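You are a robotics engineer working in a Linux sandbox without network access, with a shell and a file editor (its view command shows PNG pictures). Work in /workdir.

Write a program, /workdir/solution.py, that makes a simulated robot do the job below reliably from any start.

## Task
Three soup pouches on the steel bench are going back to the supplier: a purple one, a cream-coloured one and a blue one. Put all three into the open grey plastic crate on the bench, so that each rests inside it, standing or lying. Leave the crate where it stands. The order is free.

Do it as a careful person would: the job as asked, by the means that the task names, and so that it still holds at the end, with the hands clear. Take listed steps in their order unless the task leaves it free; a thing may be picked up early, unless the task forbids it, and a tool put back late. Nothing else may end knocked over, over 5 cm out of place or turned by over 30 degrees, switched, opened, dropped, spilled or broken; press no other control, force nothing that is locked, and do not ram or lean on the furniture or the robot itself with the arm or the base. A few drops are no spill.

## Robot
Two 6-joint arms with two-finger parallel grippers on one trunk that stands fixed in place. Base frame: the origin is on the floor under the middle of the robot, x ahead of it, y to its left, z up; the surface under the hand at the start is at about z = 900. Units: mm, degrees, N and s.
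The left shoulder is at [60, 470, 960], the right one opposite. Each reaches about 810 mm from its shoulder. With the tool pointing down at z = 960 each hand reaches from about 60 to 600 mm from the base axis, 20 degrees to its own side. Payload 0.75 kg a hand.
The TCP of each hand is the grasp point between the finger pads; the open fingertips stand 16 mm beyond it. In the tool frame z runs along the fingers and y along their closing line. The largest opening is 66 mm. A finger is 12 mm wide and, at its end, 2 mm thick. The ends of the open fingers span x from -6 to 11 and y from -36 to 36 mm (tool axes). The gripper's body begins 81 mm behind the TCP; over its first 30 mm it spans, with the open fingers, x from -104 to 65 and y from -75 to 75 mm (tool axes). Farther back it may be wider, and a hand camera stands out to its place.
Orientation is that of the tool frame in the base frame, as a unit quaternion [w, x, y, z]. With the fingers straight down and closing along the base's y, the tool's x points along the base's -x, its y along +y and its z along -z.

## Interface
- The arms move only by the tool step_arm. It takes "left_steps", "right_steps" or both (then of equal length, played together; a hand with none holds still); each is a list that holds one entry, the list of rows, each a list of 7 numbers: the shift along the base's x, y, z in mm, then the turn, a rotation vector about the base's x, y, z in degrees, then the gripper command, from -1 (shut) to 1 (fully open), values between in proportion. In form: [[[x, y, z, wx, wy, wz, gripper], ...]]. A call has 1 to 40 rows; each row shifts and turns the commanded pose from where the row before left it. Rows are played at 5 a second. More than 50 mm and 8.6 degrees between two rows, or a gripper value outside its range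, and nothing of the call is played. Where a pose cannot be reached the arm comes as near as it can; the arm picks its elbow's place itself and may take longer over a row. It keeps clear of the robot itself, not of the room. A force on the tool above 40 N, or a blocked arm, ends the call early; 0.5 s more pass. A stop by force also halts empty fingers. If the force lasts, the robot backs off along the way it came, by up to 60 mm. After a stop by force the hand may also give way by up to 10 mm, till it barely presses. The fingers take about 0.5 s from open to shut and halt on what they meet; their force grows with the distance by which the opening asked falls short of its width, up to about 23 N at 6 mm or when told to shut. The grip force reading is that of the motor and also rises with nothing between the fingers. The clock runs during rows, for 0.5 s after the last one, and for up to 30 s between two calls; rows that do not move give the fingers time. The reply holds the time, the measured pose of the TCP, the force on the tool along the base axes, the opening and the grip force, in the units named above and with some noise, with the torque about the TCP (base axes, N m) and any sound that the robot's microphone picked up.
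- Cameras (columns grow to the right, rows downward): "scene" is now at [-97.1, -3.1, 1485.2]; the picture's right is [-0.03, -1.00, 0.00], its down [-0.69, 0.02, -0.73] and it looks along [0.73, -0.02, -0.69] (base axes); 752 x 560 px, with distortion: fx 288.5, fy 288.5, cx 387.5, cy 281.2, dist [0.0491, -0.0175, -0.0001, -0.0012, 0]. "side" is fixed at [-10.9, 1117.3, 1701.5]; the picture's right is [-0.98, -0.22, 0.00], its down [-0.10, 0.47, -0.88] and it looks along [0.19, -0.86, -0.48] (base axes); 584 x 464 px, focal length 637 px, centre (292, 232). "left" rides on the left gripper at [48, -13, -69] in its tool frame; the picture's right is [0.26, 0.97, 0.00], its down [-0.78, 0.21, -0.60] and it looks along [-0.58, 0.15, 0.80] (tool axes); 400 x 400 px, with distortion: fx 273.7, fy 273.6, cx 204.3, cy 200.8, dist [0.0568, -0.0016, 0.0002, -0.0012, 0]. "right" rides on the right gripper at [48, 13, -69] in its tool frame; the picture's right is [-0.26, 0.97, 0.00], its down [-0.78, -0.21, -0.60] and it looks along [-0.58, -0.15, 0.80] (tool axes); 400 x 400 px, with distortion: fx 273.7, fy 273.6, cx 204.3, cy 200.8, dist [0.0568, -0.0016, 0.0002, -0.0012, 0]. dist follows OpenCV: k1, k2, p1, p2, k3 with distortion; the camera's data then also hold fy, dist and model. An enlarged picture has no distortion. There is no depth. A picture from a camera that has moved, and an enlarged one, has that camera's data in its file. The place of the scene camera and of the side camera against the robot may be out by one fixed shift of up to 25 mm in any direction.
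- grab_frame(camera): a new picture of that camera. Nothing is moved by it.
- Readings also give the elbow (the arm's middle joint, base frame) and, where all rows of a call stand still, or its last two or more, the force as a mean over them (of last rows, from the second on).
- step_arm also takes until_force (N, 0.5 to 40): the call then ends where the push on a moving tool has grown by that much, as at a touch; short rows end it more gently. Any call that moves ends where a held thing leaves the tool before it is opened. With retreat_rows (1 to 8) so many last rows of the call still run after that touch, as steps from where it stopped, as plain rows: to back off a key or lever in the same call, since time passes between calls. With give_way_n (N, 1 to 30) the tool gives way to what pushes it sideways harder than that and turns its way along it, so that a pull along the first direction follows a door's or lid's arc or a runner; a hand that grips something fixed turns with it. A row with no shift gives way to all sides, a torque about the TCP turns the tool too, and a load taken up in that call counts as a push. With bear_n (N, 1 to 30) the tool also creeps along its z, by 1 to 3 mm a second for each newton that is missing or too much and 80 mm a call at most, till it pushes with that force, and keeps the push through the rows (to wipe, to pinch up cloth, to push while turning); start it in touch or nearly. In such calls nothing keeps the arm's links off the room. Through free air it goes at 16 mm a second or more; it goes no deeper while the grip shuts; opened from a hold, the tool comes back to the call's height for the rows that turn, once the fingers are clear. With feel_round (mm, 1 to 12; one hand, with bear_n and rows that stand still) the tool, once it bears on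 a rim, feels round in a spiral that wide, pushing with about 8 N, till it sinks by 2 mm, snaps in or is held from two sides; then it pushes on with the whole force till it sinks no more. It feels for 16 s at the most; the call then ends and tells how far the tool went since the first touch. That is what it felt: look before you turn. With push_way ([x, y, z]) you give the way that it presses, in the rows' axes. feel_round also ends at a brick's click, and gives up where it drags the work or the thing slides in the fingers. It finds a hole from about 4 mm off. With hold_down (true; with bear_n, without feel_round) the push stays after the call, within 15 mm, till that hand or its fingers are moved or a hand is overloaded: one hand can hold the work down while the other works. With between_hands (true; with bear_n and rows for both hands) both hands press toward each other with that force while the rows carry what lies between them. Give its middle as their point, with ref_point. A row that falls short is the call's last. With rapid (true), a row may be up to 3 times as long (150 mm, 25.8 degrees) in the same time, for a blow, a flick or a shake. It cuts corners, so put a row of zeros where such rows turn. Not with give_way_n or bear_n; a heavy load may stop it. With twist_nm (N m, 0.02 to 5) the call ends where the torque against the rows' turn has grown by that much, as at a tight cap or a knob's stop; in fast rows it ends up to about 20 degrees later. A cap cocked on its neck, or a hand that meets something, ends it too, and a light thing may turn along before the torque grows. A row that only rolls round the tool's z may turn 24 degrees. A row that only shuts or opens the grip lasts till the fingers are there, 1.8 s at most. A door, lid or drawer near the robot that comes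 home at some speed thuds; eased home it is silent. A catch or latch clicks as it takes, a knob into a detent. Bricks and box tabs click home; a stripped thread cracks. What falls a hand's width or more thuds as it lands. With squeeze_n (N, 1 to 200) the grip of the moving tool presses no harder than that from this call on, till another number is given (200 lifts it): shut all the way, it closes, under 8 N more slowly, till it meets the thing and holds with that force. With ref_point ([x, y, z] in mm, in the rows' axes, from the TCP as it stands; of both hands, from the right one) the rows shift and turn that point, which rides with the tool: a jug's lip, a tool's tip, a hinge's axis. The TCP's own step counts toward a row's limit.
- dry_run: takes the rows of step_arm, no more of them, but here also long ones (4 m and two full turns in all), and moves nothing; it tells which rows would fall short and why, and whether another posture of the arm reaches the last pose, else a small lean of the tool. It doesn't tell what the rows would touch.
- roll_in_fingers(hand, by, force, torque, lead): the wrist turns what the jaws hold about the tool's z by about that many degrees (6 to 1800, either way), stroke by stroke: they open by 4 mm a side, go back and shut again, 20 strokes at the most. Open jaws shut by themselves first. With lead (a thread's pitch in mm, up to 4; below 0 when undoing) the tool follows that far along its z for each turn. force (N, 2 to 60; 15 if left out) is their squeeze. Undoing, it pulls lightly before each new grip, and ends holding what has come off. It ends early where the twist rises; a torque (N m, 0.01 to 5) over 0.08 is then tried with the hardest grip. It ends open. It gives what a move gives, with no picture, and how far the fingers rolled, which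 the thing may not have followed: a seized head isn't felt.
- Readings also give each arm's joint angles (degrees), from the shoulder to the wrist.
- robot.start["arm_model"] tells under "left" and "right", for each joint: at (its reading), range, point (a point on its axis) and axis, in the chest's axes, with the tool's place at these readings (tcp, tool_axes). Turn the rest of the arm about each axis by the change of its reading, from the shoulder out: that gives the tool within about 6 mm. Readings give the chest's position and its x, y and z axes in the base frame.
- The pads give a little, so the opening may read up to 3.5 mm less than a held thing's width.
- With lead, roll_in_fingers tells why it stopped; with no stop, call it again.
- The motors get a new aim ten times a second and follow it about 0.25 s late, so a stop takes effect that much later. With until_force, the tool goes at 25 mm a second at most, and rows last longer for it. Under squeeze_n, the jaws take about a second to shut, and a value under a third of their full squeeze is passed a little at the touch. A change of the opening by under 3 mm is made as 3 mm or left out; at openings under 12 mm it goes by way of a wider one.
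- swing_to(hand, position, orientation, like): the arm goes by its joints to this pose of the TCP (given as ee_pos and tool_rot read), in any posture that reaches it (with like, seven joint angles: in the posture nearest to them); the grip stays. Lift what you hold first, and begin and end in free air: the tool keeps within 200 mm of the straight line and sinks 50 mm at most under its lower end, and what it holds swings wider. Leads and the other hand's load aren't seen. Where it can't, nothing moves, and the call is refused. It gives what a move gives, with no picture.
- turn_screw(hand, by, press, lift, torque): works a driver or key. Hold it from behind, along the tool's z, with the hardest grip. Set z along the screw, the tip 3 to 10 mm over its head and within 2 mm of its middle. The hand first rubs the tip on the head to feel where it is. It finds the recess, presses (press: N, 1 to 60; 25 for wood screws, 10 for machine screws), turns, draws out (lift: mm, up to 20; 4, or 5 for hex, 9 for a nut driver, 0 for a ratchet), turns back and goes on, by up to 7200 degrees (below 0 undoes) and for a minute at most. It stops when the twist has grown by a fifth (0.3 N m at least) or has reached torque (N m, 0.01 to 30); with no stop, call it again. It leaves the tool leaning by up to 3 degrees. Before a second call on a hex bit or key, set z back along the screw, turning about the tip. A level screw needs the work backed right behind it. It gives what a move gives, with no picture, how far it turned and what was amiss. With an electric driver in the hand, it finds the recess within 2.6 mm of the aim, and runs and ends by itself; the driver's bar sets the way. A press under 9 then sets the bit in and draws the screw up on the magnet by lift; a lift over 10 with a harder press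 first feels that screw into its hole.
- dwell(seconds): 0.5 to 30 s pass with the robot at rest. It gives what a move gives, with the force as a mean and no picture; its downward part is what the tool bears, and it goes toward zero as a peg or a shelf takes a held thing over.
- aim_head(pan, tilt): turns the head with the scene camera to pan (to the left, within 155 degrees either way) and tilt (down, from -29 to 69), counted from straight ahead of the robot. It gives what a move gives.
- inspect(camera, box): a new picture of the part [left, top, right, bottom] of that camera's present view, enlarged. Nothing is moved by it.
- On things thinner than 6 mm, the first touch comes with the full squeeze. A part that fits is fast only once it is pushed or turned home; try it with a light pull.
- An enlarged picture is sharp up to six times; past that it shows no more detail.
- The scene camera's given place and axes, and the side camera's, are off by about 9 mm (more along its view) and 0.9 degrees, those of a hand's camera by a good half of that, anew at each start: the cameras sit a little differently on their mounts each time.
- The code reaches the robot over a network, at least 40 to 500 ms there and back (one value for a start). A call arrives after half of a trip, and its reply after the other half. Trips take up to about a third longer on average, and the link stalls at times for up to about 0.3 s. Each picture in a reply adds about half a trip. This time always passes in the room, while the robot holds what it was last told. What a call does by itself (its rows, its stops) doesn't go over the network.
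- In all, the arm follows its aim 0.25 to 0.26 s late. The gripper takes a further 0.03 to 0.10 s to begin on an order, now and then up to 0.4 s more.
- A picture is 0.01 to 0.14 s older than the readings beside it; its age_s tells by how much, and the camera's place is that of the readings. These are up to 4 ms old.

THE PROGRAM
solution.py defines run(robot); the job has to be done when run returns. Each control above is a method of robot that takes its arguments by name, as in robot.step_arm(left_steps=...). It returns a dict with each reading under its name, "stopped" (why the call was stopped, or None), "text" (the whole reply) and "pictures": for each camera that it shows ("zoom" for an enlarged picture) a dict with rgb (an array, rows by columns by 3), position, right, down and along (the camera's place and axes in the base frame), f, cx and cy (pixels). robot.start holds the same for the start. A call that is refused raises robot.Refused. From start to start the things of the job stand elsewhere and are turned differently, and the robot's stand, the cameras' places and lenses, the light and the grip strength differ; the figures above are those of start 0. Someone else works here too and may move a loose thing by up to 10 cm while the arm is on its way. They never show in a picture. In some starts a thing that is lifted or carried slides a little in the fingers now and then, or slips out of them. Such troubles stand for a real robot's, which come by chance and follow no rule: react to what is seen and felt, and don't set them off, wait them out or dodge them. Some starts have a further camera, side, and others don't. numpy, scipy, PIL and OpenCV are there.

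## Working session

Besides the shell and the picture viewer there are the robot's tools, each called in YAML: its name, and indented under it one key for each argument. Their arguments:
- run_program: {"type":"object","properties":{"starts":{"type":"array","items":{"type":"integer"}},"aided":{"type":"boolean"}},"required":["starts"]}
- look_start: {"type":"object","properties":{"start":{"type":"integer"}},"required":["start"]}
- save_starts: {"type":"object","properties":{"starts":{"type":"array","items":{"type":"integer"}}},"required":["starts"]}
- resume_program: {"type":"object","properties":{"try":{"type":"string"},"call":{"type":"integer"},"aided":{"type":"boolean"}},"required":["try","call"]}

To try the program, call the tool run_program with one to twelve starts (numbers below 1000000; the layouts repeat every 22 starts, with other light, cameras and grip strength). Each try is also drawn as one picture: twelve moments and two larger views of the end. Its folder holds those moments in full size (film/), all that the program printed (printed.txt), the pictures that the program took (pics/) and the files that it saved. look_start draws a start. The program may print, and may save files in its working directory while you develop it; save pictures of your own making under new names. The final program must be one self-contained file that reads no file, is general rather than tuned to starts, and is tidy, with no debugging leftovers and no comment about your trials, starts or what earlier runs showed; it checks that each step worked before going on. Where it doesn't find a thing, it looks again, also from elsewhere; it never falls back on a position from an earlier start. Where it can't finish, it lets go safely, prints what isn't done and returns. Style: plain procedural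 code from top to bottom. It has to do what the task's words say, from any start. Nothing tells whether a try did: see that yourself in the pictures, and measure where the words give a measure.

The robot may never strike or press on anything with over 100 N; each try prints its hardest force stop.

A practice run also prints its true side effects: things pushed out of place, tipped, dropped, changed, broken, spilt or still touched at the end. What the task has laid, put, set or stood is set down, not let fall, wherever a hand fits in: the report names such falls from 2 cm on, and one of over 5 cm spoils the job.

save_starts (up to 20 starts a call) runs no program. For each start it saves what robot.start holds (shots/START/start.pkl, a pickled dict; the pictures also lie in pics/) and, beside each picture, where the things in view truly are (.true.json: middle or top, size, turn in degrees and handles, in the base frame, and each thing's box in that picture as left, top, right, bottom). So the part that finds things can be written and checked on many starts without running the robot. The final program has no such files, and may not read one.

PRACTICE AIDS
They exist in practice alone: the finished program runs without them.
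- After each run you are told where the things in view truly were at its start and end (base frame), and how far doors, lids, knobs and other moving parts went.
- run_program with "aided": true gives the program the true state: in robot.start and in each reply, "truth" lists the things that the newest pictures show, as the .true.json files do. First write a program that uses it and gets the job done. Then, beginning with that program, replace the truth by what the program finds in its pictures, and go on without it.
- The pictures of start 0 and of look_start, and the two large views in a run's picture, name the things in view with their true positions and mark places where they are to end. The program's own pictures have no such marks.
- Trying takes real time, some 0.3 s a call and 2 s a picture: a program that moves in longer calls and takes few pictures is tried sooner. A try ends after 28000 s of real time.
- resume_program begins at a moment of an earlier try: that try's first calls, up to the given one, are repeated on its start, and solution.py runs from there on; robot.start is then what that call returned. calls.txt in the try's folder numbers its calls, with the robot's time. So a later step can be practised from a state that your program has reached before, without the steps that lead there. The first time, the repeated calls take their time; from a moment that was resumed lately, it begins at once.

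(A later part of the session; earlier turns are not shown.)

```bash
cd /workdir/dev && cat p2_vision.py
```

```text
# ---------------------------------------------------------------- cameras

def camera_axes(picture):
    return np.array([picture["right"], picture["down"], picture["along"]])


def project(picture, points):
    x, y, depth = np.moveaxis((points - picture["position"]) @ camera_axes(picture).T, -1, 0)
    x, y = x / np.maximum(depth, 10), y / np.maximum(depth, 10)
    k1, k2, p1, p2, k3 = picture.get("dist", np.zeros(5))
    r2 = np.minimum(x * x + y * y, 3)
    radial = 1 + r2 * (k1 + r2 * (k2 + r2 * k3))
    u = x * radial + 2 * p1 * x * y + p2 * (r2 + 2 * x * x)
    v = y * radial + 2 * p2 * x * y + p1 * (r2 + 2 * y * y)
    return np.stack([picture["cx"] + picture["f"] * u, picture["cy"] + picture.get("fy", picture["f"]) * v], -1)


def pixels_per_mm(picture, point):
    return picture["f"] / max((point - picture["position"]) @ picture["along"], 50)


def sample(image, pixels):
    return cv2.remap(image, pixels.astype(np.float32), None, cv2.INTER_LINEAR, borderMode=cv2.BORDER_REPLICATE)


def top_view(picture, image, height, yaw, cell):
    """The image as seen from above on a level plane over the bench, and the place of each of its cells."""
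    steps = np.arange(-720, 720, cell, dtype=float)
    grid = np.stack(np.meshgrid(steps, steps), -1) @ flat_axes(yaw) + [420, 0]
    return sample(image, project(picture, np.insert(grid, 2, height, axis=-1))), grid


def corrected(picture, mount):
    """A picture of the scene camera with the error of its mount taken out."""
    right, down, along = mount["turn"] @ camera_axes(picture)
    return {**picture, "position": picture["position"] + mount["shift"], "right": right, "down": down, "along": along}


def scene_picture(robot, world):
    world["picture"] = corrected(robot.grab_frame(camera="scene")["pictures"]["scene"], world["mount"])
    return world["picture"]


def close_up(robot, world, point, radius):
    """An enlarged picture of what lies round the point, as the head now stands."""
    view = world["picture"]
    size = np.array(view["rgb"].shape[1::-1])
    half = np.minimum(radius * pixels_per_mm(view, point) * size / size[1], size / 2)
    middle = np.clip(project(view, point), half, size - half)
    box = [int(edge) for edge in (*(middle - half), *(middle + half))]
    return corrected(robot.inspect(camera="scene", box=box)["pictures"]["zoom"], world["mount"])


# ---------------------------------------------------------------- finding the crate

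def brightness(picture):
    return np.log(picture["rgb"].mean(2, dtype=np.float32) + 20)


def rim_guesses(picture, scales):
    """Likely [x, y, yaw, scale] of the crate's bright rim, as seen on the plane where it ought to be."""
    cell, image, found = 3, brightness(picture), []
    for yaw in np.arange(0, 180, 2) * DEG:
        view, grid = top_view(picture, image, CRATE_RIM, yaw, cell)
        bands = []
        for across, run in ((view, 85), (view.T, 115)):
            across = cv2.blur(across, (2, 7))
            ridge = np.tanh((2 * across - np.roll(across, 3, 1) - np.roll(across, -3, 1)) / 0.08)
            bands.append(cv2.blur(cv2.dilate(ridge, np.ones((1, 2))), (1, run)))
        for scale in scales:
            long, short = np.round((CRATE_OUTER + CRATE_INNER) / 2 * scale / cell).astype(int)
            sides = np.array([np.roll(bands[0], long, 1), np.roll(bands[0], -long, 1),
                              np.roll(bands[1].T, short, 0), np.roll(bands[1].T, -short, 0)])
            score = sides.mean(0) + sides.min(0)
            best = np.unravel_index(score.argmax(), score.shape)
            found.append([score[best], *grid[best], yaw, scale])
    found, guesses = np.array(sorted(found, reverse=True))[:, 1:], []
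    while len(guesses) < 8:
        guesses.append(found[0])
        found = found[(abs(found - found[0]) > [8, 8, 3 * DEG, 0.02]).any(1)]
    return guesses


def square_edges(middle, half, height, shares):
    """Pairs of points just outside and just inside the edges of a level rectangle."""
    return [[[*(middle + normal * (half + step) + normal[::-1] * half * share), height] for step in (2.5, -2.5)]
            for normal in np.array([[1, 0], [-1, 0], [0, 1], [0, -1]]) for share in shares]


def fit_crate(picture, guess, calibrate):
    """Fits the rim and the floor's holes; gives [x, y, z, yaw, pitch, roll] of the rim's middle and a score up to 1.

    The height and the slant are left free only to calibrate the camera.
    """
    shares = np.linspace(-0.88, 0.88, 25)
    rim = square_edges(0, CRATE_OUTER, 0, shares) + square_edges(0, CRATE_INNER, 0, shares)
    holes = [pair for x in np.arange(-3.5, 4) * 42.8 for y in np.arange(-2, 3) * 47.7
             for pair in square_edges(np.array([x, y]), 12.8, CRATE_FLOOR - CRATE_RIM, [0])]
    holes, guess = np.array(holes), np.array(guess)
    eye = np.append(flat_axes(guess[3]) @ (picture["position"] - guess[:3])[:2], picture["position"][2] - guess[2])
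    at_rim = holes[:, 0] + (eye - holes[:, 0]) * holes[:, 0, 2:] / (holes[:, 0, 2:] - eye[2])
    points = np.concatenate([rim, holes[(abs(at_rim[:, :2]) < CRATE_INNER - 4).all(1)]]).reshape(-1, 3)
    image = cv2.GaussianBlur(brightness(picture), None, 0.6)
    ray = (guess[:3] - picture["position"]) / (guess[2] - picture["position"][2])

    def places(changes):
        return guess + changes + changes[:, 2:3] * [*ray[:2], 0, 0, 0, 0]

    def score(changes):
        values = sample(image, project(picture, placed(points, places(changes))))
        outer, inner, floor = np.split(np.tanh((values[:, ::2] - values[:, 1::2]) / 0.1), [100, 200], axis=1)
        return (abs(outer).mean(1) + inner.mean(1) + floor.sum(1) / (floor.shape[1] + 10)) / 3

    change, best = refine(score, [8, 8, 12 * calibrate, 2.5 * DEG, 2.2 * DEG * calibrate, 2.2 * DEG * calibrate], 70)
    return places(change[None])[0], best


def calibrate_scene_camera(picture):
    """The mount's error, from the crate's known size and from its standing level on the bench; None without a crate."""
    eye, fits = picture["position"], []
    for x, y, yaw, scale in rim_guesses(picture, np.arange(0.89, 1.11, 0.015)):
        fits.append(fit_crate(picture, [*(eye + ([x, y, CRATE_RIM] - eye) / scale), yaw, 0, 0], True))
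    for _ in range(2):
        fits.append(fit_crate(picture, best_of(fits)[0], True))
    place, score = best_of(fits)
    note("calibration", score=score)  # DEV
    if score < 0.7:
        return None
    level = (Rotation.from_euler("Z", place[3]) * Rotation.from_euler("ZYX", place[3:]).inv()).as_matrix()
    middle, axes = eye + level @ (place[:3] - eye), camera_axes(picture)
    mount = {"turn": axes @ level.T @ np.linalg.inv(axes), "shift": np.array([0, 0, CRATE_RIM - middle[2]]), "sightings": 0}
    return {"mount": mount, "crate": np.array([*middle[:2], place[3]]), "pouches": {}}


def find_crate(picture, last):
    """The crate's place, tried first where it last stood; None if it isn't seen."""
    fits = [fit_crate(picture, [*last[:2], CRATE_RIM, last[2], 0, 0], False)]
    if fits[0][1] < 0.62:
        fits += [fit_crate(picture, [x, y, CRATE_RIM, yaw, 0, 0], False) for x, y, yaw, _ in rim_guesses(picture, [1])]
    place, score = best_of(fits)
    note("crate", score=score, crate=place)  # DEV
    return place[[0, 1, 3]] if score > 0.45 else None


# ---------------------------------------------------------------- finding a pouch

def pouch_shape(name):
    """Points on a pouch: lens-shaped at the foot, tapering to the top seam."""
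    length, height = POUCH_SIZE[name]
    levels = [(0, 0.9, 1), (0.25, 0.92, 1.04), (0.45, 0.94, 0.89), (0.65, 0.97, 0.65), (1, 1, 0)]
    return np.array([[x * long * length / 2, side * thick * POUCH_THICKNESS / 2 * (1 - abs(x) ** 2.4) ** 0.8, up * height]
                     for up, long, thick in levels for side in (-1, 1)
                     for x in (-1, -0.9, -0.75, -0.5, -0.25, 0, 0.25, 0.5, 0.75, 0.9, 1)])


def colour_likeness(picture, name):
    """From 0 to 1 for each pixel, with the colour cast of the mostly grey room taken out."""
    rgb = cv2.GaussianBlur(picture["rgb"].astype(np.float32), None, 0.7) + 12
    lit = (rgb[..., 1] >= min(70, np.median(rgb[..., 1]))) & (rgb.max(-1) <= max(255, np.median(rgb.max(-1))))
    rgb /= np.median((rgb / rgb[..., 1:2])[lit], 0)
    tint = rgb / rgb.mean(-1, keepdims=True) - 1
    wanted = np.array(POUCH_COLOUR[name]) / np.mean(POUCH_COLOUR[name]) - 1
    strength = tint @ wanted / (wanted @ wanted)
    stray = np.linalg.norm(tint - strength[..., None] * wanted, axis=-1)
    stray /= 0.02 + 0.2 * abs(strength) * np.linalg.norm(wanted)
    return np.float32(np.clip(np.minimum((strength - 0.1) / 0.4, (1.5 - strength) * 4), 0, 1) * np.exp(-stray ** 4 / 2))


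def outline(pixels):
    """Evenly spaced points round the pixels' hull, the outward normals there, and the hull's length."""
    corners = cv2.convexHull(pixels.astype(np.float32))[:, 0]
    sides = np.roll(corners, -1, 0) - corners
    lengths = np.hypot(*sides.T) + 1e-6
    ends = np.cumsum(lengths)
    marks = (np.arange(96) + 0.5) / 96 * ends[-1]
    side = np.searchsorted(ends, marks)
    along = sides[side] / lengths[side, None]
    return corners[side] + along * (marks - ends[side] + lengths[side])[:, None], along[:, ::-1] * [1, -1], ends[-1]


def outline_scorer(picture, name, near):
    """A function that tells how well the pouch's outline fits the picture's colours and edges at each of many places."""
    shape, scale = pouch_shape(name), pixels_per_mm(picture, near[:3] + [0, 0, 100])
    likeness = colour_likeness(picture, name)
    colours = [(cv2.GaussianBlur(likeness, None, blur * scale), 1.3 * blur * scale) for blur in (2, 6)]
    blur = max(0.8 * scale, 0.7)
    tones = cv2.GaussianBlur(np.log(picture["rgb"].astype(np.float32) + 20), None, blur)

    def score(places):
        points, normals, length = map(np.array, zip(*map(outline, project(picture, placed(shape, places)))))

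        def step(image, way):
            return sample(image, points - way) - sample(image, points + way)

        colour = sum(step(image, reach * normals) for image, reach in colours) / 2
        across = np.linalg.norm(step(tones, 1.6 * blur * normals), axis=-1)
        along = np.linalg.norm(step(tones, 1.6 * blur * normals[..., ::-1] * [1, -1]), axis=-1)
        edge = np.maximum(across - along, 0) / (across + 0.12)
        return (colour + edge).mean(1) * np.sqrt(length / scale / 600)

    return score


def is_lying(places):
    return abs(places[..., 5]) > 45 * DEG


def pouch_middle(name, place):
    return placed(np.array([[0, 0, POUCH_SIZE[name][1] / 2]]), place[None])[0, 0]


def resting(places, crate):
    """The places, brought down on the bench or the crate's floor."""
    places = places.copy()
    places[:, 2] = np.where(over_crate(crate, places), CRATE_FLOOR, BENCH) + is_lying(places) * POUCH_THICKNESS / 2
    return places


def fit_resting_pouch(score, crate, guess, reach, turn):
    """The best place near the guess and its score, marked down if lying, as any flat patch looks much like that."""
    change, best = refine(lambda v: score(resting(guess + v, crate)), [reach, reach, 0, turn, 0, 0], 50)
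    return resting(guess + change[None], crate)[0], best - 0.15 * is_lying(guess)


def check_pouch(robot, world, name, guess):
    """The resting pouch's place near the guess, from an enlarged picture, and its score."""
    picture = close_up(robot, world, pouch_middle(name, guess), 170)
    fit = fit_resting_pouch(outline_scorer(picture, name, guess), world["crate"], guess, 25, 15 * DEG)
    note("check", name=name, pic=picture, guess=guess, place=fit[0], score=fit[1])  # DEV
    return fit


def search_pouch(world, name, last):
    """The likeliest place of the pouch, tried at the largest patches of its colour; or None.

    One that was seen before may have been moved or have fallen: it is sought round its last place and the crate.
    """
    picture, crate = world["picture"], world["crate"]
    likeness = np.pad(colour_likeness(picture, name)[1:-1, 1:-1], 1)
    view, grid = top_view(picture, likeness, BENCH + 70, 0, 6)
    if last is None:
        region = abs(grid[..., 0] - 420) < 330
    else:
        region = np.linalg.norm(grid[..., None, :] - [last[:2], crate[:2]], axis=-1).min(-1) < 330
    view = cv2.GaussianBlur(view * region, None, 6)
    peaks = np.argwhere((view == cv2.dilate(view, np.ones((17, 17)))) & (view > 0.03))
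    fits = []
    for peak in sorted(map(tuple, peaks), key=lambda peak: -view[peak])[:3]:
        score = outline_scorer(picture, name, np.append(grid[peak], BENCH))
        guesses = [[*grid[peak], BENCH, yaw, 0, 0] for yaw in np.arange(0, 180, 60) * DEG]
        if last is not None:
            guesses += [[*(grid[peak] + 70 * direction(yaw + np.pi / 2)), BENCH, yaw, 0, 95 * DEG]
                        for yaw in np.arange(0, 360, 60) * DEG]
        fits += [fit_resting_pouch(score, crate, np.array(guess), 100, 35 * DEG) for guess in guesses]
    return best_of(fits)[0] if fits else None


def fit_pouch_by_hand(picture, name, place, tips, spread):
    """How the pouch differs from the place, with its pitch and roll taken as turns about the fingertips; and a score."""
    score = outline_scorer(picture, name, place)

    def likely(changes):
        places = place + changes
        slant = Rotation.from_euler("ZYX", places[:, 3:]) * Rotation.from_euler("Z", -places[:, 3:4])
        places[:, :3] = tips + slant.apply(places[:, :3] - tips)
        return score(places) - 0.01 * ((changes / spread) ** 2).sum(1)

    return refine(likely, 3 * np.array(spread), 150)
```

```bash
cd /workdir/dev && cat p3_motion.py
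```

```text
# ---------------------------------------------------------------- moving an arm

def tool_frame(pose):
    """TCP and tool axes of a hand's pose."""
    out, up, lean = np.append(direction(pose[3]), 0), np.array([0, 0, 1.0]), pose[4]
    z = np.sin(lean) * out - np.cos(lean) * up
    x = -np.cos(lean) * out - np.sin(lean) * up
    return pose[:3] - TIP * z, np.column_stack([x, np.cross(z, x), z])


def hand_pose(tcp, axes):
    """The inverse of tool_frame."""
    heading = np.arctan2(-axes[0, 1], axes[1, 1])
    lean = np.arctan2(axes[:2, 2] @ direction(heading), -axes[2, 2])
    return np.array([*(tcp + TIP * axes[:, 2]), heading, lean])


def upward(pose, by):
    return pose + [0, 0, by, 0, 0]


def told(arm):
    return hand_pose(*arm["told"])


def read_frame(reply, hand):
    w, x, y, z = reply[hand + "_tool_rot"]
    return np.array(reply[hand + "_ee_pos"], float), Rotation.from_quat([x, y, z, w]).as_matrix()


def new_arm(start, hand):
    """The arm's build and what it was last told and last read."""
    joints = np.array(start["arm_model"][hand]["point"], float)
    frame = read_frame(start, hand)
    return {"hand": hand,
            "shoulder": np.array(start["chest position"]) + joints[1],
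            "upper": np.linalg.norm(joints[3] - joints[1]),
            "fore": np.linalg.norm(joints[5] - joints[3]),
            "palm": np.linalg.norm(start["arm_model"][hand]["tcp"] - joints[5]) + TIP,
            "told": frame, "grip": OPEN,
            "pose": hand_pose(*frame), "width": start[hand + "_gripper_width"]}


def move(robot, arm, poses, grip=None, step=35.0, **limits):
    """Takes the hand through the poses, easing in and out. False if it was stopped on the way."""
    hand = arm["hand"]
    if grip is not None:
        arm["grip"] = grip
    way = np.array([told(arm), *poses], float)
    way[:, 3] = np.unwrap(way[:, 3])
    legs = np.diff(way, axis=0)
    spans = np.linalg.norm(legs[:, :3], axis=1) + 280 * np.linalg.norm(legs[:, 3:], axis=1) + 1e-6
    marks = np.append(0, np.cumsum(spans))
    count = int(np.ceil(1.5 * marks[-1] / step))
    share = np.arange(1, count + 1) / count
    rows = []
    tcp, axes = arm["told"]
    for mark in marks[-1] * share ** 2 * (3 - 2 * share):
        next_tcp, next_axes = tool_frame(np.array([np.interp(mark, marks, c) for c in way.T]))
        turn = Rotation.from_matrix(next_axes @ axes.T).as_rotvec(degrees=True)
        rows.append([*map(float, next_tcp - tcp), *map(float, turn), float(arm["grip"])])
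        tcp, axes = next_tcp, next_axes
    rows += [[0.0] * 6 + [float(arm["grip"])]] * (1 if grip is None else 4)
    arm["told"] = tcp, axes
    for first in range(0, len(rows), 40):
        reply = robot.step_arm(**{hand + "_steps": [rows[first:first + 40]]}, **limits)
        frame = read_frame(reply, hand)
        arm["pose"], arm["width"] = hand_pose(*frame), reply[hand + "_gripper_width"]
        note("move", arm=arm, reply=reply)  # DEV
        if reply["stopped"]:
            arm["told"] = frame
            return False
    return True


def set_grip(robot, arm, grip):
    return move(robot, arm, [told(arm)], grip)


def settle(robot, arm, pose, within=3.0):
    """Makes up for the soft joints, till the readings agree with the pose."""
    for _ in range(3):
        error = np.append(pose[:3] - arm["pose"][:3], [0, 0])
        if np.linalg.norm(error) < within:
            break
        if not move(robot, arm, [told(arm) + np.clip(error, -15, 15)]):
            return False
    return True


# ---------------------------------------------------------------- reach and clearance

def arm_posture(arm, poses):
    """Elbow and wrist at the poses, and the reach to spare (below 0: out of reach)."""
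    lean = poses[..., 4:5]
    tool = np.concatenate([np.sin(lean) * direction(poses[..., 3]), -np.cos(lean)], -1)
    wrist = poses[..., :3] - arm["palm"] * tool
    span = wrist + [0, 0, SAG] - arm["shoulder"]
    length = np.linalg.norm(span, axis=-1)
    bearing = np.arctan2(span[..., 1], span[..., 0])
    bend = (arm["upper"] ** 2 + length ** 2 - arm["fore"] ** 2) / (2 * arm["upper"] * length)
    rise = np.arcsin(span[..., 2] / length) + np.arccos(np.clip(bend, -1, 1))
    upper = arm["upper"] * np.concatenate([np.cos(rise)[..., None] * direction(bearing), np.sin(rise)[..., None]], -1)
    fore = (span - upper) / np.linalg.norm(span - upper, axis=-1, keepdims=True)
    wrist_bend = np.arccos(np.clip(np.sum(fore * tool, -1), -1, 1))
    spare = np.min([arm["upper"] + arm["fore"] - STRETCH_LEFT - length,
                    300 * (122 * DEG - wrist_bend),
                    300 * (wrist_bend - 15 * DEG),
                    300 * (150 * DEG - abs(wrap(poses[..., 3] - bearing))),
                    np.hypot(span[..., 0], span[..., 1]) - 60], axis=0)
    return arm["shoulder"] + upper, wrist, spare


def within_reach(arm, pose):
    """The pose, leaning a little more if the arm would be too straight for it."""
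    poses = pose + np.outer(np.arange(13), [0, 0, 0, 0, DEG])
    return poses[np.minimum(arm_posture(arm, poses)[2], 0).argmax()]


def columns(poses, parts):
    """Parts [ahead, aside, up, radius] about the poses, as upright columns [x, y, z, radius].

    What an arm moves is taken to reach upward from z, and what rests on the bench downward from it.
    """
    ahead, aside, up, radius = np.moveaxis(parts, -1, 0)
    x, y, z, heading = (poses[..., k, None] for k in range(4))
    return np.stack(np.broadcast_arrays(x + ahead * np.cos(heading) - aside * np.sin(heading),
                                        y + ahead * np.sin(heading) + aside * np.cos(heading),
                                        z + up, radius), -1)


def pouch_columns(name, poses, up, swing=0.0):
    """An upright pouch at the poses, with room for its foot to swing."""
    ahead = np.linspace(-1, 1, 5) * (POUCH_SIZE[name][0] / 2 - 10 + swing)
    return columns(poses, np.column_stack([ahead, np.zeros(5), np.full(5, up), [10, 24, 29, 24, 10]]))


def resting_columns(name, place):
    length, height = POUCH_SIZE[name]
    if not is_lying(place):
        return pouch_columns(name, place, height)
    return columns(place, np.array([[ahead, -aside, POUCH_THICKNESS / 2, 22] for aside in np.linspace(18, height - 18, 5)
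                                    for ahead in np.linspace(-1, 1, 4) * (length / 2 - 18)]))


def obstacles(world, but):
    return {name: resting_columns(name, place) for name, place in world["pouches"].items() if name != but}


def hang(name):
    """How far a pouch's foot is below the fingertips."""
    return POUCH_SIZE[name][1] - GRIP_DEPTH


def arm_columns(arm, poses):
    """Fingers, rail, hand camera and links of the arm at the poses."""
    under, aside, back, radius = np.array([[0, -33, 10, 10], [0, 33, 10, 10], [28, -58, 110, 20],
                                           [28, 0, 110, 20], [28, 58, 110, 20], [55, 0, 95, 14]], float).T
    lean = poses[..., 4:5]
    parts = np.broadcast_arrays(-back * np.sin(lean) - under * np.cos(lean), aside,
                                back * np.cos(lean) - under * np.sin(lean) - radius, radius)
    elbow, wrist, _ = arm_posture(arm, poses)
    links = np.stack([(arm["shoulder"] + elbow) / 2, elbow, (2 * elbow + wrist) / 3, (elbow + 2 * wrist) / 3, wrist], -2)
    links = np.concatenate([links - [0, 0, 40], np.full(links.shape[:-1] + (1,), 35.0)], -1)
    return np.concatenate([columns(poses, np.stack(parts, -1)), links], -2)


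def gap(aside, above):
    return np.where((aside > 0) & (above > 0), np.hypot(aside, above), np.maximum(aside, above))


def clearance(parts, crate, pouches):
    """Least distance from the moving columns to the crate's walls and to the columns of resting pouches."""
    local = abs(in_crate_axes(crate, parts))
    outside, inside = local - CRATE_OUTER, CRATE_INNER - local
    inside = np.minimum(inside.min(-1), (inside.sum(-1) - 2 * CRATE_POST) / np.sqrt(2))
    aside = np.maximum(gap(outside[..., 0], outside[..., 1]), inside) - parts[..., 3]
    least = gap(aside, parts[..., 2] - CRATE_RIM).min(-1)
    for body in pouches.values():
        x, y, above, _ = np.moveaxis(parts[..., None, :] - body[..., None, :, :], -1, 0)
        aside = np.hypot(x, y) - parts[..., None, 3] - body[..., None, :, 3]
        least = np.minimum(least, gap(aside, above).min((-1, -2)))
    return least


# ---------------------------------------------------------------- planning

def bearing_of(arm, point):
    return np.arctan2(*(point[:2] - arm["shoulder"][:2])[::-1])


def plan_pick(arm, name, place, world):
    """The pose that grips the standing pouch; None if it is out of reach."""
    poses = np.array([[*(place[:2] + GRIP_AHEAD * direction(heading)), BENCH + hang(name), heading, lean]
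                      for heading in wrap(place[3] + np.array([0, np.pi])) for lean in np.arange(0, 46, 5) * DEG])
    spare = np.minimum(arm_posture(arm, poses)[2], arm_posture(arm, upward(poses, GRIP_DEPTH + 20))[2])
    room = clearance(arm_columns(arm, poses), world["crate"], obstacles(world, name))
    best = np.argmin(10 * np.maximum(-spare, 0) + 3 * np.maximum(15 - room, 0)
                     + 40 * abs(poses[:, 4] - PICK_LEAN) + 15 * abs(wrap(poses[:, 3] - bearing_of(arm, place))))
    return poses[best] if spare[best] > -25 else None


def plan_looks(arm, name, place, pick, world):
    """Poses from which the hand's camera sees the pouch at a slant, as edge-on its colour pales; best first."""
    turn, lean = (grid.ravel() * DEG for grid in np.meshgrid([-85, -70, -55, -42, 42, 55, 70, 85], [0, 8, 16, 24, 32]))
    height, out = BENCH + 240, direction(pick[3] + turn)
    eye_up, eye_back = 83 * np.cos(lean) - 48 * np.sin(lean), 83 * np.sin(lean) + 48 * np.cos(lean)
    distance = (height + eye_up - BENCH - 110) * np.tan(lean + 28 * DEG)
    poses = np.column_stack([place[:2] - (distance - eye_back)[:, None] * out, np.full(len(out), height), pick[3] + turn, lean])
    eyes = np.column_stack([place[:2] - distance[:, None] * out, height + eye_up, np.zeros(len(out))])
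    others = obstacles(world, name)
    cost = (10 * np.maximum(-arm_posture(arm, poses)[2], 0) + 40 * lean + 15 * abs(turn)
            + 3 * np.maximum(20 - clearance(arm_columns(arm, poses), world["crate"], others), 0))
    for target in pouch_columns(name, place, 20) * [1, 1, 1, 0]:
        rays = target + np.linspace(0.1, 0.8, 12)[:, None] * (eyes[:, None] - target)
        cost += 8 * (clearance(rays, world["crate"], others) < 0)
    sides = [np.flatnonzero(side)[cost[side].argmin()] for side in (turn < 0, turn > 0)]
    return [poses[k] for k in sorted(sides, key=lambda k: cost[k]) if cost[k] < cost.min() + 100]


def slot_poses(name, slots):
    """The poses over the rim and on the crate's floor for slots [x, y, heading, lean, x and y of the way in]."""
    down = np.insert(slots[..., :4], 2, CRATE_FLOOR + hang(name), axis=-1)
    over = np.insert(slots[..., :4], 2, CRATE_RIM + RIM_MARGIN + hang(name), axis=-1)
    over[..., :2] -= slots[..., 4:]
    down[..., 4] = np.minimum(down[..., 4] - 6 * DEG, SET_LEAN)
    return over, down


def plan_slots(jobs, world):
    """Shares out the crate among the jobs (arm, name), in their order; gives the first one's poses and its room."""
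    crate, resting_now = world["crate"], obstacles(world, None)

    def judge(candidates):
        pouches, rooms, effort = dict(resting_now), [], 0
        for k, (arm, name) in enumerate(jobs):
            slot = candidates[:, 6 * k:6 * k + 6]
            pouches.pop(name)
            over, down = slot_poses(name, slot)
            for pose in (over, down):
                body = pouch_columns(name, pose, 0, swing=8)
                body[..., 2] = CRATE_FLOOR
                inside = (CRATE_INNER - abs(in_crate_axes(crate, body))).min(-1) - body[..., 3]
                rooms.append(np.minimum(inside.min(-1), clearance(body, crate, pouches)))
            for pose in (over, upward(down, HOVER)):
                effort += 5 * np.maximum(-arm_posture(arm, pose)[2], 0)
            rooms.append(clearance(arm_columns(arm, down), crate, pouches) + 25)
            effort += 25 * np.maximum(slot[:, 3] - 58 * DEG, 0) + 4 * abs(slot[:, 3] - 50 * DEG)
            effort += 0.04 * np.hypot(slot[:, 4], slot[:, 5])
            pouches[name] = pouch_columns(name, down, GRIP_DEPTH)
        rooms = np.array(rooms)
        return effort + 8 * np.log(np.exp(-np.minimum(rooms, 60) / 8).sum(0)), rooms[:2].min(0)

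    bounds = []
    for arm, _ in jobs:
        bearing = bearing_of(arm, crate)
        bounds += [(crate[0] - 170, crate[0] + 170), (crate[1] - 170, crate[1] + 170),
                   (bearing - 50 * DEG, bearing + 50 * DEG), (36 * DEG, 76 * DEG), (-100, 100), (-100, 100)]
    plans = np.array([search(lambda v: judge(v)[0], bounds, 300, seed) for seed in range(3)])
    costs, rooms = judge(plans)
    return *slot_poses(jobs[0][1], plans[costs.argmin(), :6]), rooms[costs.argmin()]


def plan_carry(arm, name, start, goal, world):
    """Two poses and the goal: a way from the start that keeps the pouch and the arm clear and within reach."""
    goal = np.array([*goal[:3], start[3] + wrap(goal[3] - start[3]), goal[4]])
    share, others = np.linspace(0, 1, 9)[1:, None], obstacles(world, name)

    def cost(candidates):
        first, second = candidates[:, None, :5], candidates[:, None, 5:]
        way = np.concatenate([start + share * (first - start), first + share * (second - first),
                              second + share * (goal - second)], 1)
        parts = np.concatenate([pouch_columns(name, way, -hang(name)), arm_columns(arm, way)], -2)
        crowding = np.maximum(40 - clearance(parts, world["crate"], others), 0) ** 2 / 40
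        legs = np.diff(way, axis=1, prepend=np.broadcast_to(start, (len(way), 1, 5)))
        lengths = np.linalg.norm(legs * [1, 1, 1, 80, 120], axis=-1)
        backing = np.maximum(min(start[0], goal[0]) - way[..., 0], 0)
        return ((lengths * (1 + crowding / 2 + backing / 40)).sum(1) + 8 * crowding.max(1)
                + 30 * np.maximum(-arm_posture(arm, way)[2], 0).max(1))

    low = np.minimum(start, goal) - [120, 80, 0, 50 * DEG, 0]
    high = np.maximum(start, goal) + [20, 80, 55, 50 * DEG, 1 * DEG]
    best = search(cost, list(zip(low, high)) * 2, 120)
    return [best[:5], best[5:], goal]
```

```bash
cd /workdir/dev && cat p4_main.py hooks.py
```

```text
# ---------------------------------------------------------------- the steps of the job

def holding(arm):
    return arm["grip"] == SHUT and arm["width"] > 1.5


def slid(arm):
    """How far the pouch has slid down in the fingers, by its thickness between them."""
    return max(arm["first width"] - arm["width"], 0) / POUCH_TAPER


def park(robot, arm):
    """Takes the open hand up and aside, out of the scene camera's way."""
    side = np.sign(arm["shoulder"][1])
    for _ in range(3):
        up = told(arm)
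        up[2], up[4] = max(up[2], BENCH + 290), max(up[4], 15 * DEG)
        aside = np.array([*(arm["shoulder"][:2] + [170, 130 * side]), BENCH + 320, side * 35 * DEG, 20 * DEG])
        if move(robot, arm, [up, aside], step=45):
            return


def first_look(robot):
    """What is known of the world once the crate has been found; None if it isn't."""
    for pan, tilt in ((0, HEAD_TILT), (20, HEAD_TILT + 8), (-20, HEAD_TILT - 8)):
        robot.aim_head(pan=pan, tilt=tilt)
        world = calibrate_scene_camera(robot.grab_frame(camera="scene")["pictures"]["scene"])
        if world:
            return {**world, "pan": pan, "tilt": tilt, "last seen": {}, "set down": set()}
    return None


def turn_head(robot, world, pan):
    if (pan, HEAD_TILT) != (world["pan"], world["tilt"]):
        robot.aim_head(pan=pan, tilt=HEAD_TILT)
        world.update(pan=pan, tilt=HEAD_TILT)
    return scene_picture(robot, world)


def in_crate(world, name):
    return name in world["pouches"] and over_crate(world["crate"], pouch_middle(name, world["pouches"][name]))


def locate_pouch(robot, world, name, last):
    """The pouch's place in the present view, tried first where it last was; None if it isn't seen."""
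    fits = [] if last is None else [check_pouch(robot, world, name, last)]
    if not fits or fits[0][1] < 0.7:
        guess = search_pouch(world, name, last)
        fits += [] if guess is None else [check_pouch(robot, world, name, guess)]
    if name in world["set down"]:  # partly hidden by the crate's wall: only a much better fit elsewhere counts
        return best_of([fits[0], *[(place, score - 0.2) for place, score in fits[1:]]])[0]
    return best_of(fits)[0] if fits and best_of(fits)[1] > 0.5 else None


def survey(robot, world):
    """Finds the crate and the pouches anew, turning the head for what is missing. False without the crate."""
    world["last seen"].update(world["pouches"])
    crate, world["pouches"] = None, {}
    for pan in (0, 25, -25):
        picture = turn_head(robot, world, pan)
        note("survey", pic=picture)  # DEV
        if crate is None:
            crate = find_crate(picture, world["crate"])
            if crate is None:
                continue
            world["crate"] = crate
        for name in [name for name in POUCH_SIZE if name not in world["pouches"]]:
            place = locate_pouch(robot, world, name, world["last seen"].get(name))
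            if place is not None:
                world["pouches"][name] = place
        if len(world["pouches"]) == len(POUCH_SIZE):
            break
    note("world", world=world)  # DEV
    return crate is not None


def sight_pouch(robot, world, arm, name):
    """The pouch's place as the hand's camera sees it; None if it isn't where the scene camera saw it.

    The difference between the two also tells how far the scene camera is out, which is then made up for.
    """
    place = world["pouches"][name]
    for look in plan_looks(arm, name, place, plan_pick(arm, name, place, world), world):
        if not move(robot, arm, [look], OPEN, step=45):
            return None
        picture = robot.grab_frame(camera=arm["hand"])["pictures"][arm["hand"]]
        change, score = fit_pouch_by_hand(picture, name, place, arm["pose"][:3], [14, 14, 6, 4 * DEG, 3 * DEG, 3 * DEG])
        note("look", name=name, arm=arm, pic=picture, guess=place, change=change, score=score)  # DEV
        if score > 0.55:
            world["mount"]["sightings"] += 1
            shift = change[:2] / (world["mount"]["sightings"] + 0.5)
            sighted = place + change * [1, 1, 0, 1, 0, 0]
            for known in (world["mount"]["shift"], world["crate"], *world["pouches"].values()):
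                known[:2] += shift
            return sighted
    return None


def crate_stayed(world):
    """Looks for the crate in the newest picture; False if it now stands elsewhere."""
    last, crate = world["crate"], find_crate(world["picture"], world["crate"])
    if crate is None or np.linalg.norm(crate[:2] - last[:2]) + 200 * abs(wrap(crate[2] - last[2], np.pi)) < 10:
        return True
    world["crate"] = crate
    return False


def grip_pouch(robot, world, arm, name, pick):
    """Lowers the fingers over the seam and shuts them, if nothing was moved meanwhile. True if they hold it well."""
    above = upward(pick, GRIP_DEPTH + 18)
    if not (move(robot, arm, [above]) and settle(robot, arm, above)):
        return False
    turn_head(robot, world, 0)
    if not crate_stayed(world):
        return False
    last = world["pouches"][name]
    place, score = check_pouch(robot, world, name, last)
    moved = np.linalg.norm(place[:2] - last[:2]) + 80 * abs(place[3] - last[3])
    note("pre", name=name, arm=arm, moved=moved, score=score)  # DEV
    if moved > 15 or score < 0.4:
        return False
    if not (move(robot, arm, [told(arm) + pick - above], step=20) and settle(robot, arm, pick, within=5)):
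        return False
    set_grip(robot, arm, SHUT)
    arm["first width"] = arm["width"]
    note("shut", name=name, arm=arm)  # DEV
    return 8 < arm["width"] < 24


def lower_till_borne(robot, arm, floor):
    """Lowers the hand in short steps till it follows no more, at about the height given or on something higher."""
    halts = 0
    for _ in range(16):
        before = arm["pose"][2]
        free = move(robot, arm, [upward(told(arm), -8)], step=12)
        halts = halts + 1 if before - arm["pose"][2] < 3 or not free else 0
        note("step", arm=arm, went=before - arm["pose"][2], floor=floor)  # DEV
        if not holding(arm) or halts >= (1 if arm["pose"][2] < floor + 15 else 3) or arm["pose"][2] < floor - 25:
            return


def let_go(robot, arm):
    """Eases the push, opens the fingers by a little and then further, and draws them up off the pouch."""
    if holding(arm):
        move(robot, arm, [upward(told(arm), 5)])
    if arm["grip"] == SHUT:
        set_grip(robot, arm, min((arm["width"] + 10) / 33 - 1, OPEN))
        set_grip(robot, arm, max(arm["grip"], 0.3))
    up = upward(told(arm), 85)
    up[:2] -= 35 * np.sin(up[4]) * direction(up[3])
    up[2] = min(up[2], max(told(arm)[2], BENCH + 280))
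    up = within_reach(arm, up)
    move(robot, arm, [up], step=20)
    move(robot, arm, [up], OPEN)


def bring(robot, arm, pose, step):
    """Takes the pouch to the pose, making up for the arm's sag and its own slide. False if it is lost or held up."""
    goal = upward(within_reach(arm, upward(pose, slid(arm))), SAG)
    for extra in (0, 4 * DEG, 8 * DEG):
        move(robot, arm, [goal + [0, 0, 0, 0, extra]], step=step)
        note("way", arm=arm, goal=goal)  # DEV
        if not holding(arm):
            return False
        if np.linalg.norm(upward(goal, -SAG / 2)[:3] - arm["pose"][:3]) < 25:
            return True
    return False


def carry(robot, arm, way):
    """Carries the pouch through the poses, and keeps them as the way back."""
    for pose in way:
        if not bring(robot, arm, pose, 32):
            return False
        arm["way back"].insert(0, pose)
    return True


def put_back(robot, arm, pick):
    """Stands a pouch that is still held where it was taken from, and lets go."""
    if holding(arm):
        carry(robot, arm, list(arm["way back"]))
    if holding(arm):
        lower_till_borne(robot, arm, pick[2] + slid(arm))


def set_in_crate(robot, world, arm, name, over, down):
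    """Sees where the pouch really hangs, and lowers it into its slot. True once the crate bears it."""
    tips = arm["pose"][:3]
    place = np.array([*(tips[:2] - GRIP_AHEAD * direction(over[3])), tips[2] - hang(name) - slid(arm), arm["pose"][3], 0, 0])
    picture = close_up(robot, world, place[:3] + [0, 0, 100], 170)
    change, score = fit_pouch_by_hand(picture, name, place, tips, [9, 9, 7, 3 * DEG, 9 * DEG, 2 * DEG])
    note("held", name=name, arm=arm, pic=picture, guess=place, change=change, score=score)  # DEV
    error = np.append(change[:3], [0, 0]) if score > 0.4 else np.zeros(5)
    over, down = over - error * [1, 1, 0, 0, 0], down - error
    settle(robot, arm, upward(over, slid(arm)), within=5)
    entry = over + (down - over) * [0.3, 0.3, 0.35, 0, 0.35]
    if not (holding(arm) and bring(robot, arm, entry, 22) and bring(robot, arm, upward(down, HOVER), 22)):
        return False
    lower_till_borne(robot, arm, down[2] + slid(arm))
    note("touch", name=name, arm=arm)  # DEV
    if not holding(arm) or arm["pose"][2] > down[2] + slid(arm) + POUCH_THICKNESS + 10:
        return False
    foot = arm["pose"][:2] + error[:2] - GRIP_AHEAD * direction(down[3])
    world["pouches"][name] = np.array([*foot, CRATE_FLOOR, down[3], 0, 0])
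    world["set down"].add(name)
    return True


def transfer(robot, world, jobs):
    """One try at the first job. It ends with the pouch borne by the crate or the bench, or out of the fingers."""
    arm, name = jobs[0]
    place = sight_pouch(robot, world, arm, name)
    pick = None if place is None else plan_pick(arm, name, place, world)
    if pick is None:
        return
    lifted = upward(pick, 25)
    over, down, room = plan_slots(jobs, world)
    way = plan_carry(arm, name, lifted, over, world)
    note("plan", name=name, pick=pick, over=over, down=down, room=room)  # DEV
    if not grip_pouch(robot, world, arm, name, pick):
        return
    arm["way back"] = [lifted]
    rose = move(robot, arm, [upward(lifted, SAG)], step=15)
    note("lift", name=name, arm=arm)  # DEV
    if not (rose and holding(arm)) or slid(arm) > 10:
        arm["way back"] = []
        put_back(robot, arm, pick)
        return
    for _ in range(3):
        if not carry(robot, arm, way):
            break
        scene_picture(robot, world)
        note("over", pic=world["picture"])  # DEV
        if not crate_stayed(world):
            start, (over, down, room) = over, plan_slots(jobs, world)
            way = plan_carry(arm, name, start, over, world)
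        elif set_in_crate(robot, world, arm, name, over, down):
            return
        else:
            way = [over]
        if not holding(arm):
            return
    put_back(robot, arm, pick)


def open_jobs(arms, world, tries):
    """(arm, name) for the pouches that stand on the bench within reach, each arm's nearest first."""
    jobs = []
    for name, place in world["pouches"].items():
        arm = min(arms, key=lambda arm: np.linalg.norm(place[:2] - arm["shoulder"][:2]))
        if not (in_crate(world, name) or is_lying(place) or tries[name] >= 6 or plan_pick(arm, name, place, world) is None):
            jobs.append((arm["hand"], np.linalg.norm(place[:2] - arm["shoulder"][:2]), arm, name))
    return [job[2:] for job in sorted(jobs, key=lambda job: job[:2])]


def run(robot):
    arms = [new_arm(robot.start, hand) for hand in ("left", "right")]
    for arm in arms:
        park(robot, arm)
    world = first_look(robot)
    tries = dict.fromkeys(POUCH_SIZE, 0)
    while world and survey(robot, world):
        jobs = open_jobs(arms, world, tries)
        if not jobs:
            left = [name for name in POUCH_SIZE if not in_crate(world, name)]
            print("Not done, as not in the crate: " + ", ".join(left) if left else "All three pouches are in the crate.")
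            return
        arm, name = jobs[0]
        tries[name] += 1
        transfer(robot, world, jobs)
        let_go(robot, arm)
        note("gone", name=name, arm=arm)  # DEV
        park(robot, arm)
    print("Not done: the crate can't be found.")


# ---- dev hooks
import pickle, copy
LOG = []; LAST = {}; ST = {"t": 0, "F": 0, "name": None}
KEYS = (("pepper", "purple"), ("spinach", "cream"), ("broccoli", "blue"), ("crate", "crate"))
def _upd(reply):
    ST["t"] = reply.get("time", ST["t"])
    for t in reply.get("truth") or []:
        for k, n in KEYS:
            if k in t["name"]: LAST[n] = t
class _Spy:
    def __init__(s, r): s.r = r; s.start = r.start; s.Refused = r.Refused; _upd(r.start)
    def __getattr__(s, k):
        def call(**kw):
            reply = getattr(s.r, k)(**kw); _upd(reply); return reply
        return call
def _f(p, n=3): return '(' + ' '.join('%d' % round(v) for v in [*p[:n], *np.degrees(p[n:])]) + ')'
def _err(name, place):
    if name not in LAST: return ""
    t = LAST[name]; return " err" + _f([*(pouch_middle(name, place) - t["centre"]), wrap(place[3] - t["yaw"] * DEG, np.pi)]) + " tilt%d" % t["tilt"]
def _rel(arm):
    p = arm["pose"]; s = "%s w%.1f F%.0f" % (_f(p), arm["width"], ST["F"])
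    if ST["name"] in LAST:
        t = LAST[ST["name"]]; d = np.array(t["centre"]) - p[:3]; a = flat_axes(p[3]) @ d[:2]
        s += " | ahead %.0f aside %.0f down %.0f dyaw %.0f tilt %d foot %d" % (*a, -d[2], wrap(t["yaw"] - p[3] / DEG, 180), t["tilt"], t["foot_top_z"][0])
    return s
TR = []
def _out(s, loud=False):
    TR.append(s)
    if loud: print(s)
def note(tag, **k):
    if tag == "move":
        ST["F"] = np.linalg.norm(k["reply"][k["arm"]["hand"] + "_force"])
        if k["reply"]["stopped"]: _out("      STOP " + k["reply"]["stopped"][:75] + " " + _rel(k["arm"]), True)
        return
    if tag in ("look", "plan"): ST["name"] = k["name"]
    e = {kk: copy.deepcopy(v) for kk, v in k.items() if kk not in ("world",)}
    if "world" in k: e["world"] = copy.deepcopy({a: b for a, b in k["world"].items() if a != "picture"})
    LOG.append({**e, "tag": tag, "truth": dict(LAST), "t": ST["t"]})
    s = "t%-4.0f %-7s %s " % (ST["t"], tag, k.get("name", ""))
    if "score" in k: s += "s%.2f " % k["score"]
    if tag in ("survey", "over"): return
    if tag == "crate" and "crate" in LAST: s += "err" + _f([*(k["crate"][:2] - LAST["crate"]["centre"][:2]), wrap(k["crate"][3] - LAST["crate"]["yaw"] * DEG, np.pi)], 2)
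    elif tag == "crate": s += _f(k["crate"][:4])
    if tag == "check": s += _f(k["place"][[0, 1, 2, 3, 5]]) + _err(k["name"], k["place"])
    if tag == "world": s += " ".join(n + _f(p[[0, 1, 2, 3, 5]]) for n, p in k["world"]["pouches"].items()) + " shift" + _f(k["world"]["mount"]["shift"])
    if tag == "look": s += _f(k["arm"]["pose"]) + " change" + _f(k["change"]) + _err(k["name"], k["guess"] + k["change"] * [1, 1, 1, 1, 0, 0])
    elif tag == "held": s += "change" + _f(k["change"]) + " " + _rel(k["arm"])
    elif tag == "plan": s += _f(k["pick"]) + _f(k["over"]) + _f(k["down"]) + " room %.0f" % k["room"]
    elif tag == "pre": s += "moved %.0f" % k["moved"]
    elif tag == "step": s += "went %.1f above %.0f" % (k["went"], k["arm"]["pose"][2] - k["floor"]) + (" foot %d" % LAST[ST["name"]]["foot_top_z"][0] if ST["name"] in LAST else "")
    elif "arm" in k: s += _rel(k["arm"])
    if "goal" in k: s += " off" + _f(k["arm"]["pose"] - k["goal"] + [0, 0, 0, 0, 0], 3)[:-1].rsplit(" ", 2)[0] + ")"
    _out(s)
_run = run
def run(robot):
    try: _run(_Spy(robot))
    finally: pickle.dump(LOG, open("log.pkl", "wb")); open("trace.txt", "w").write("\n".join(TR) + "\n"); print("looks", sum(e["tag"] == "look" for e in LOG), "plans", sum(e["tag"] == "plan" for e in LOG), "helds", sum(e["tag"] == "held" for e in LOG))
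```

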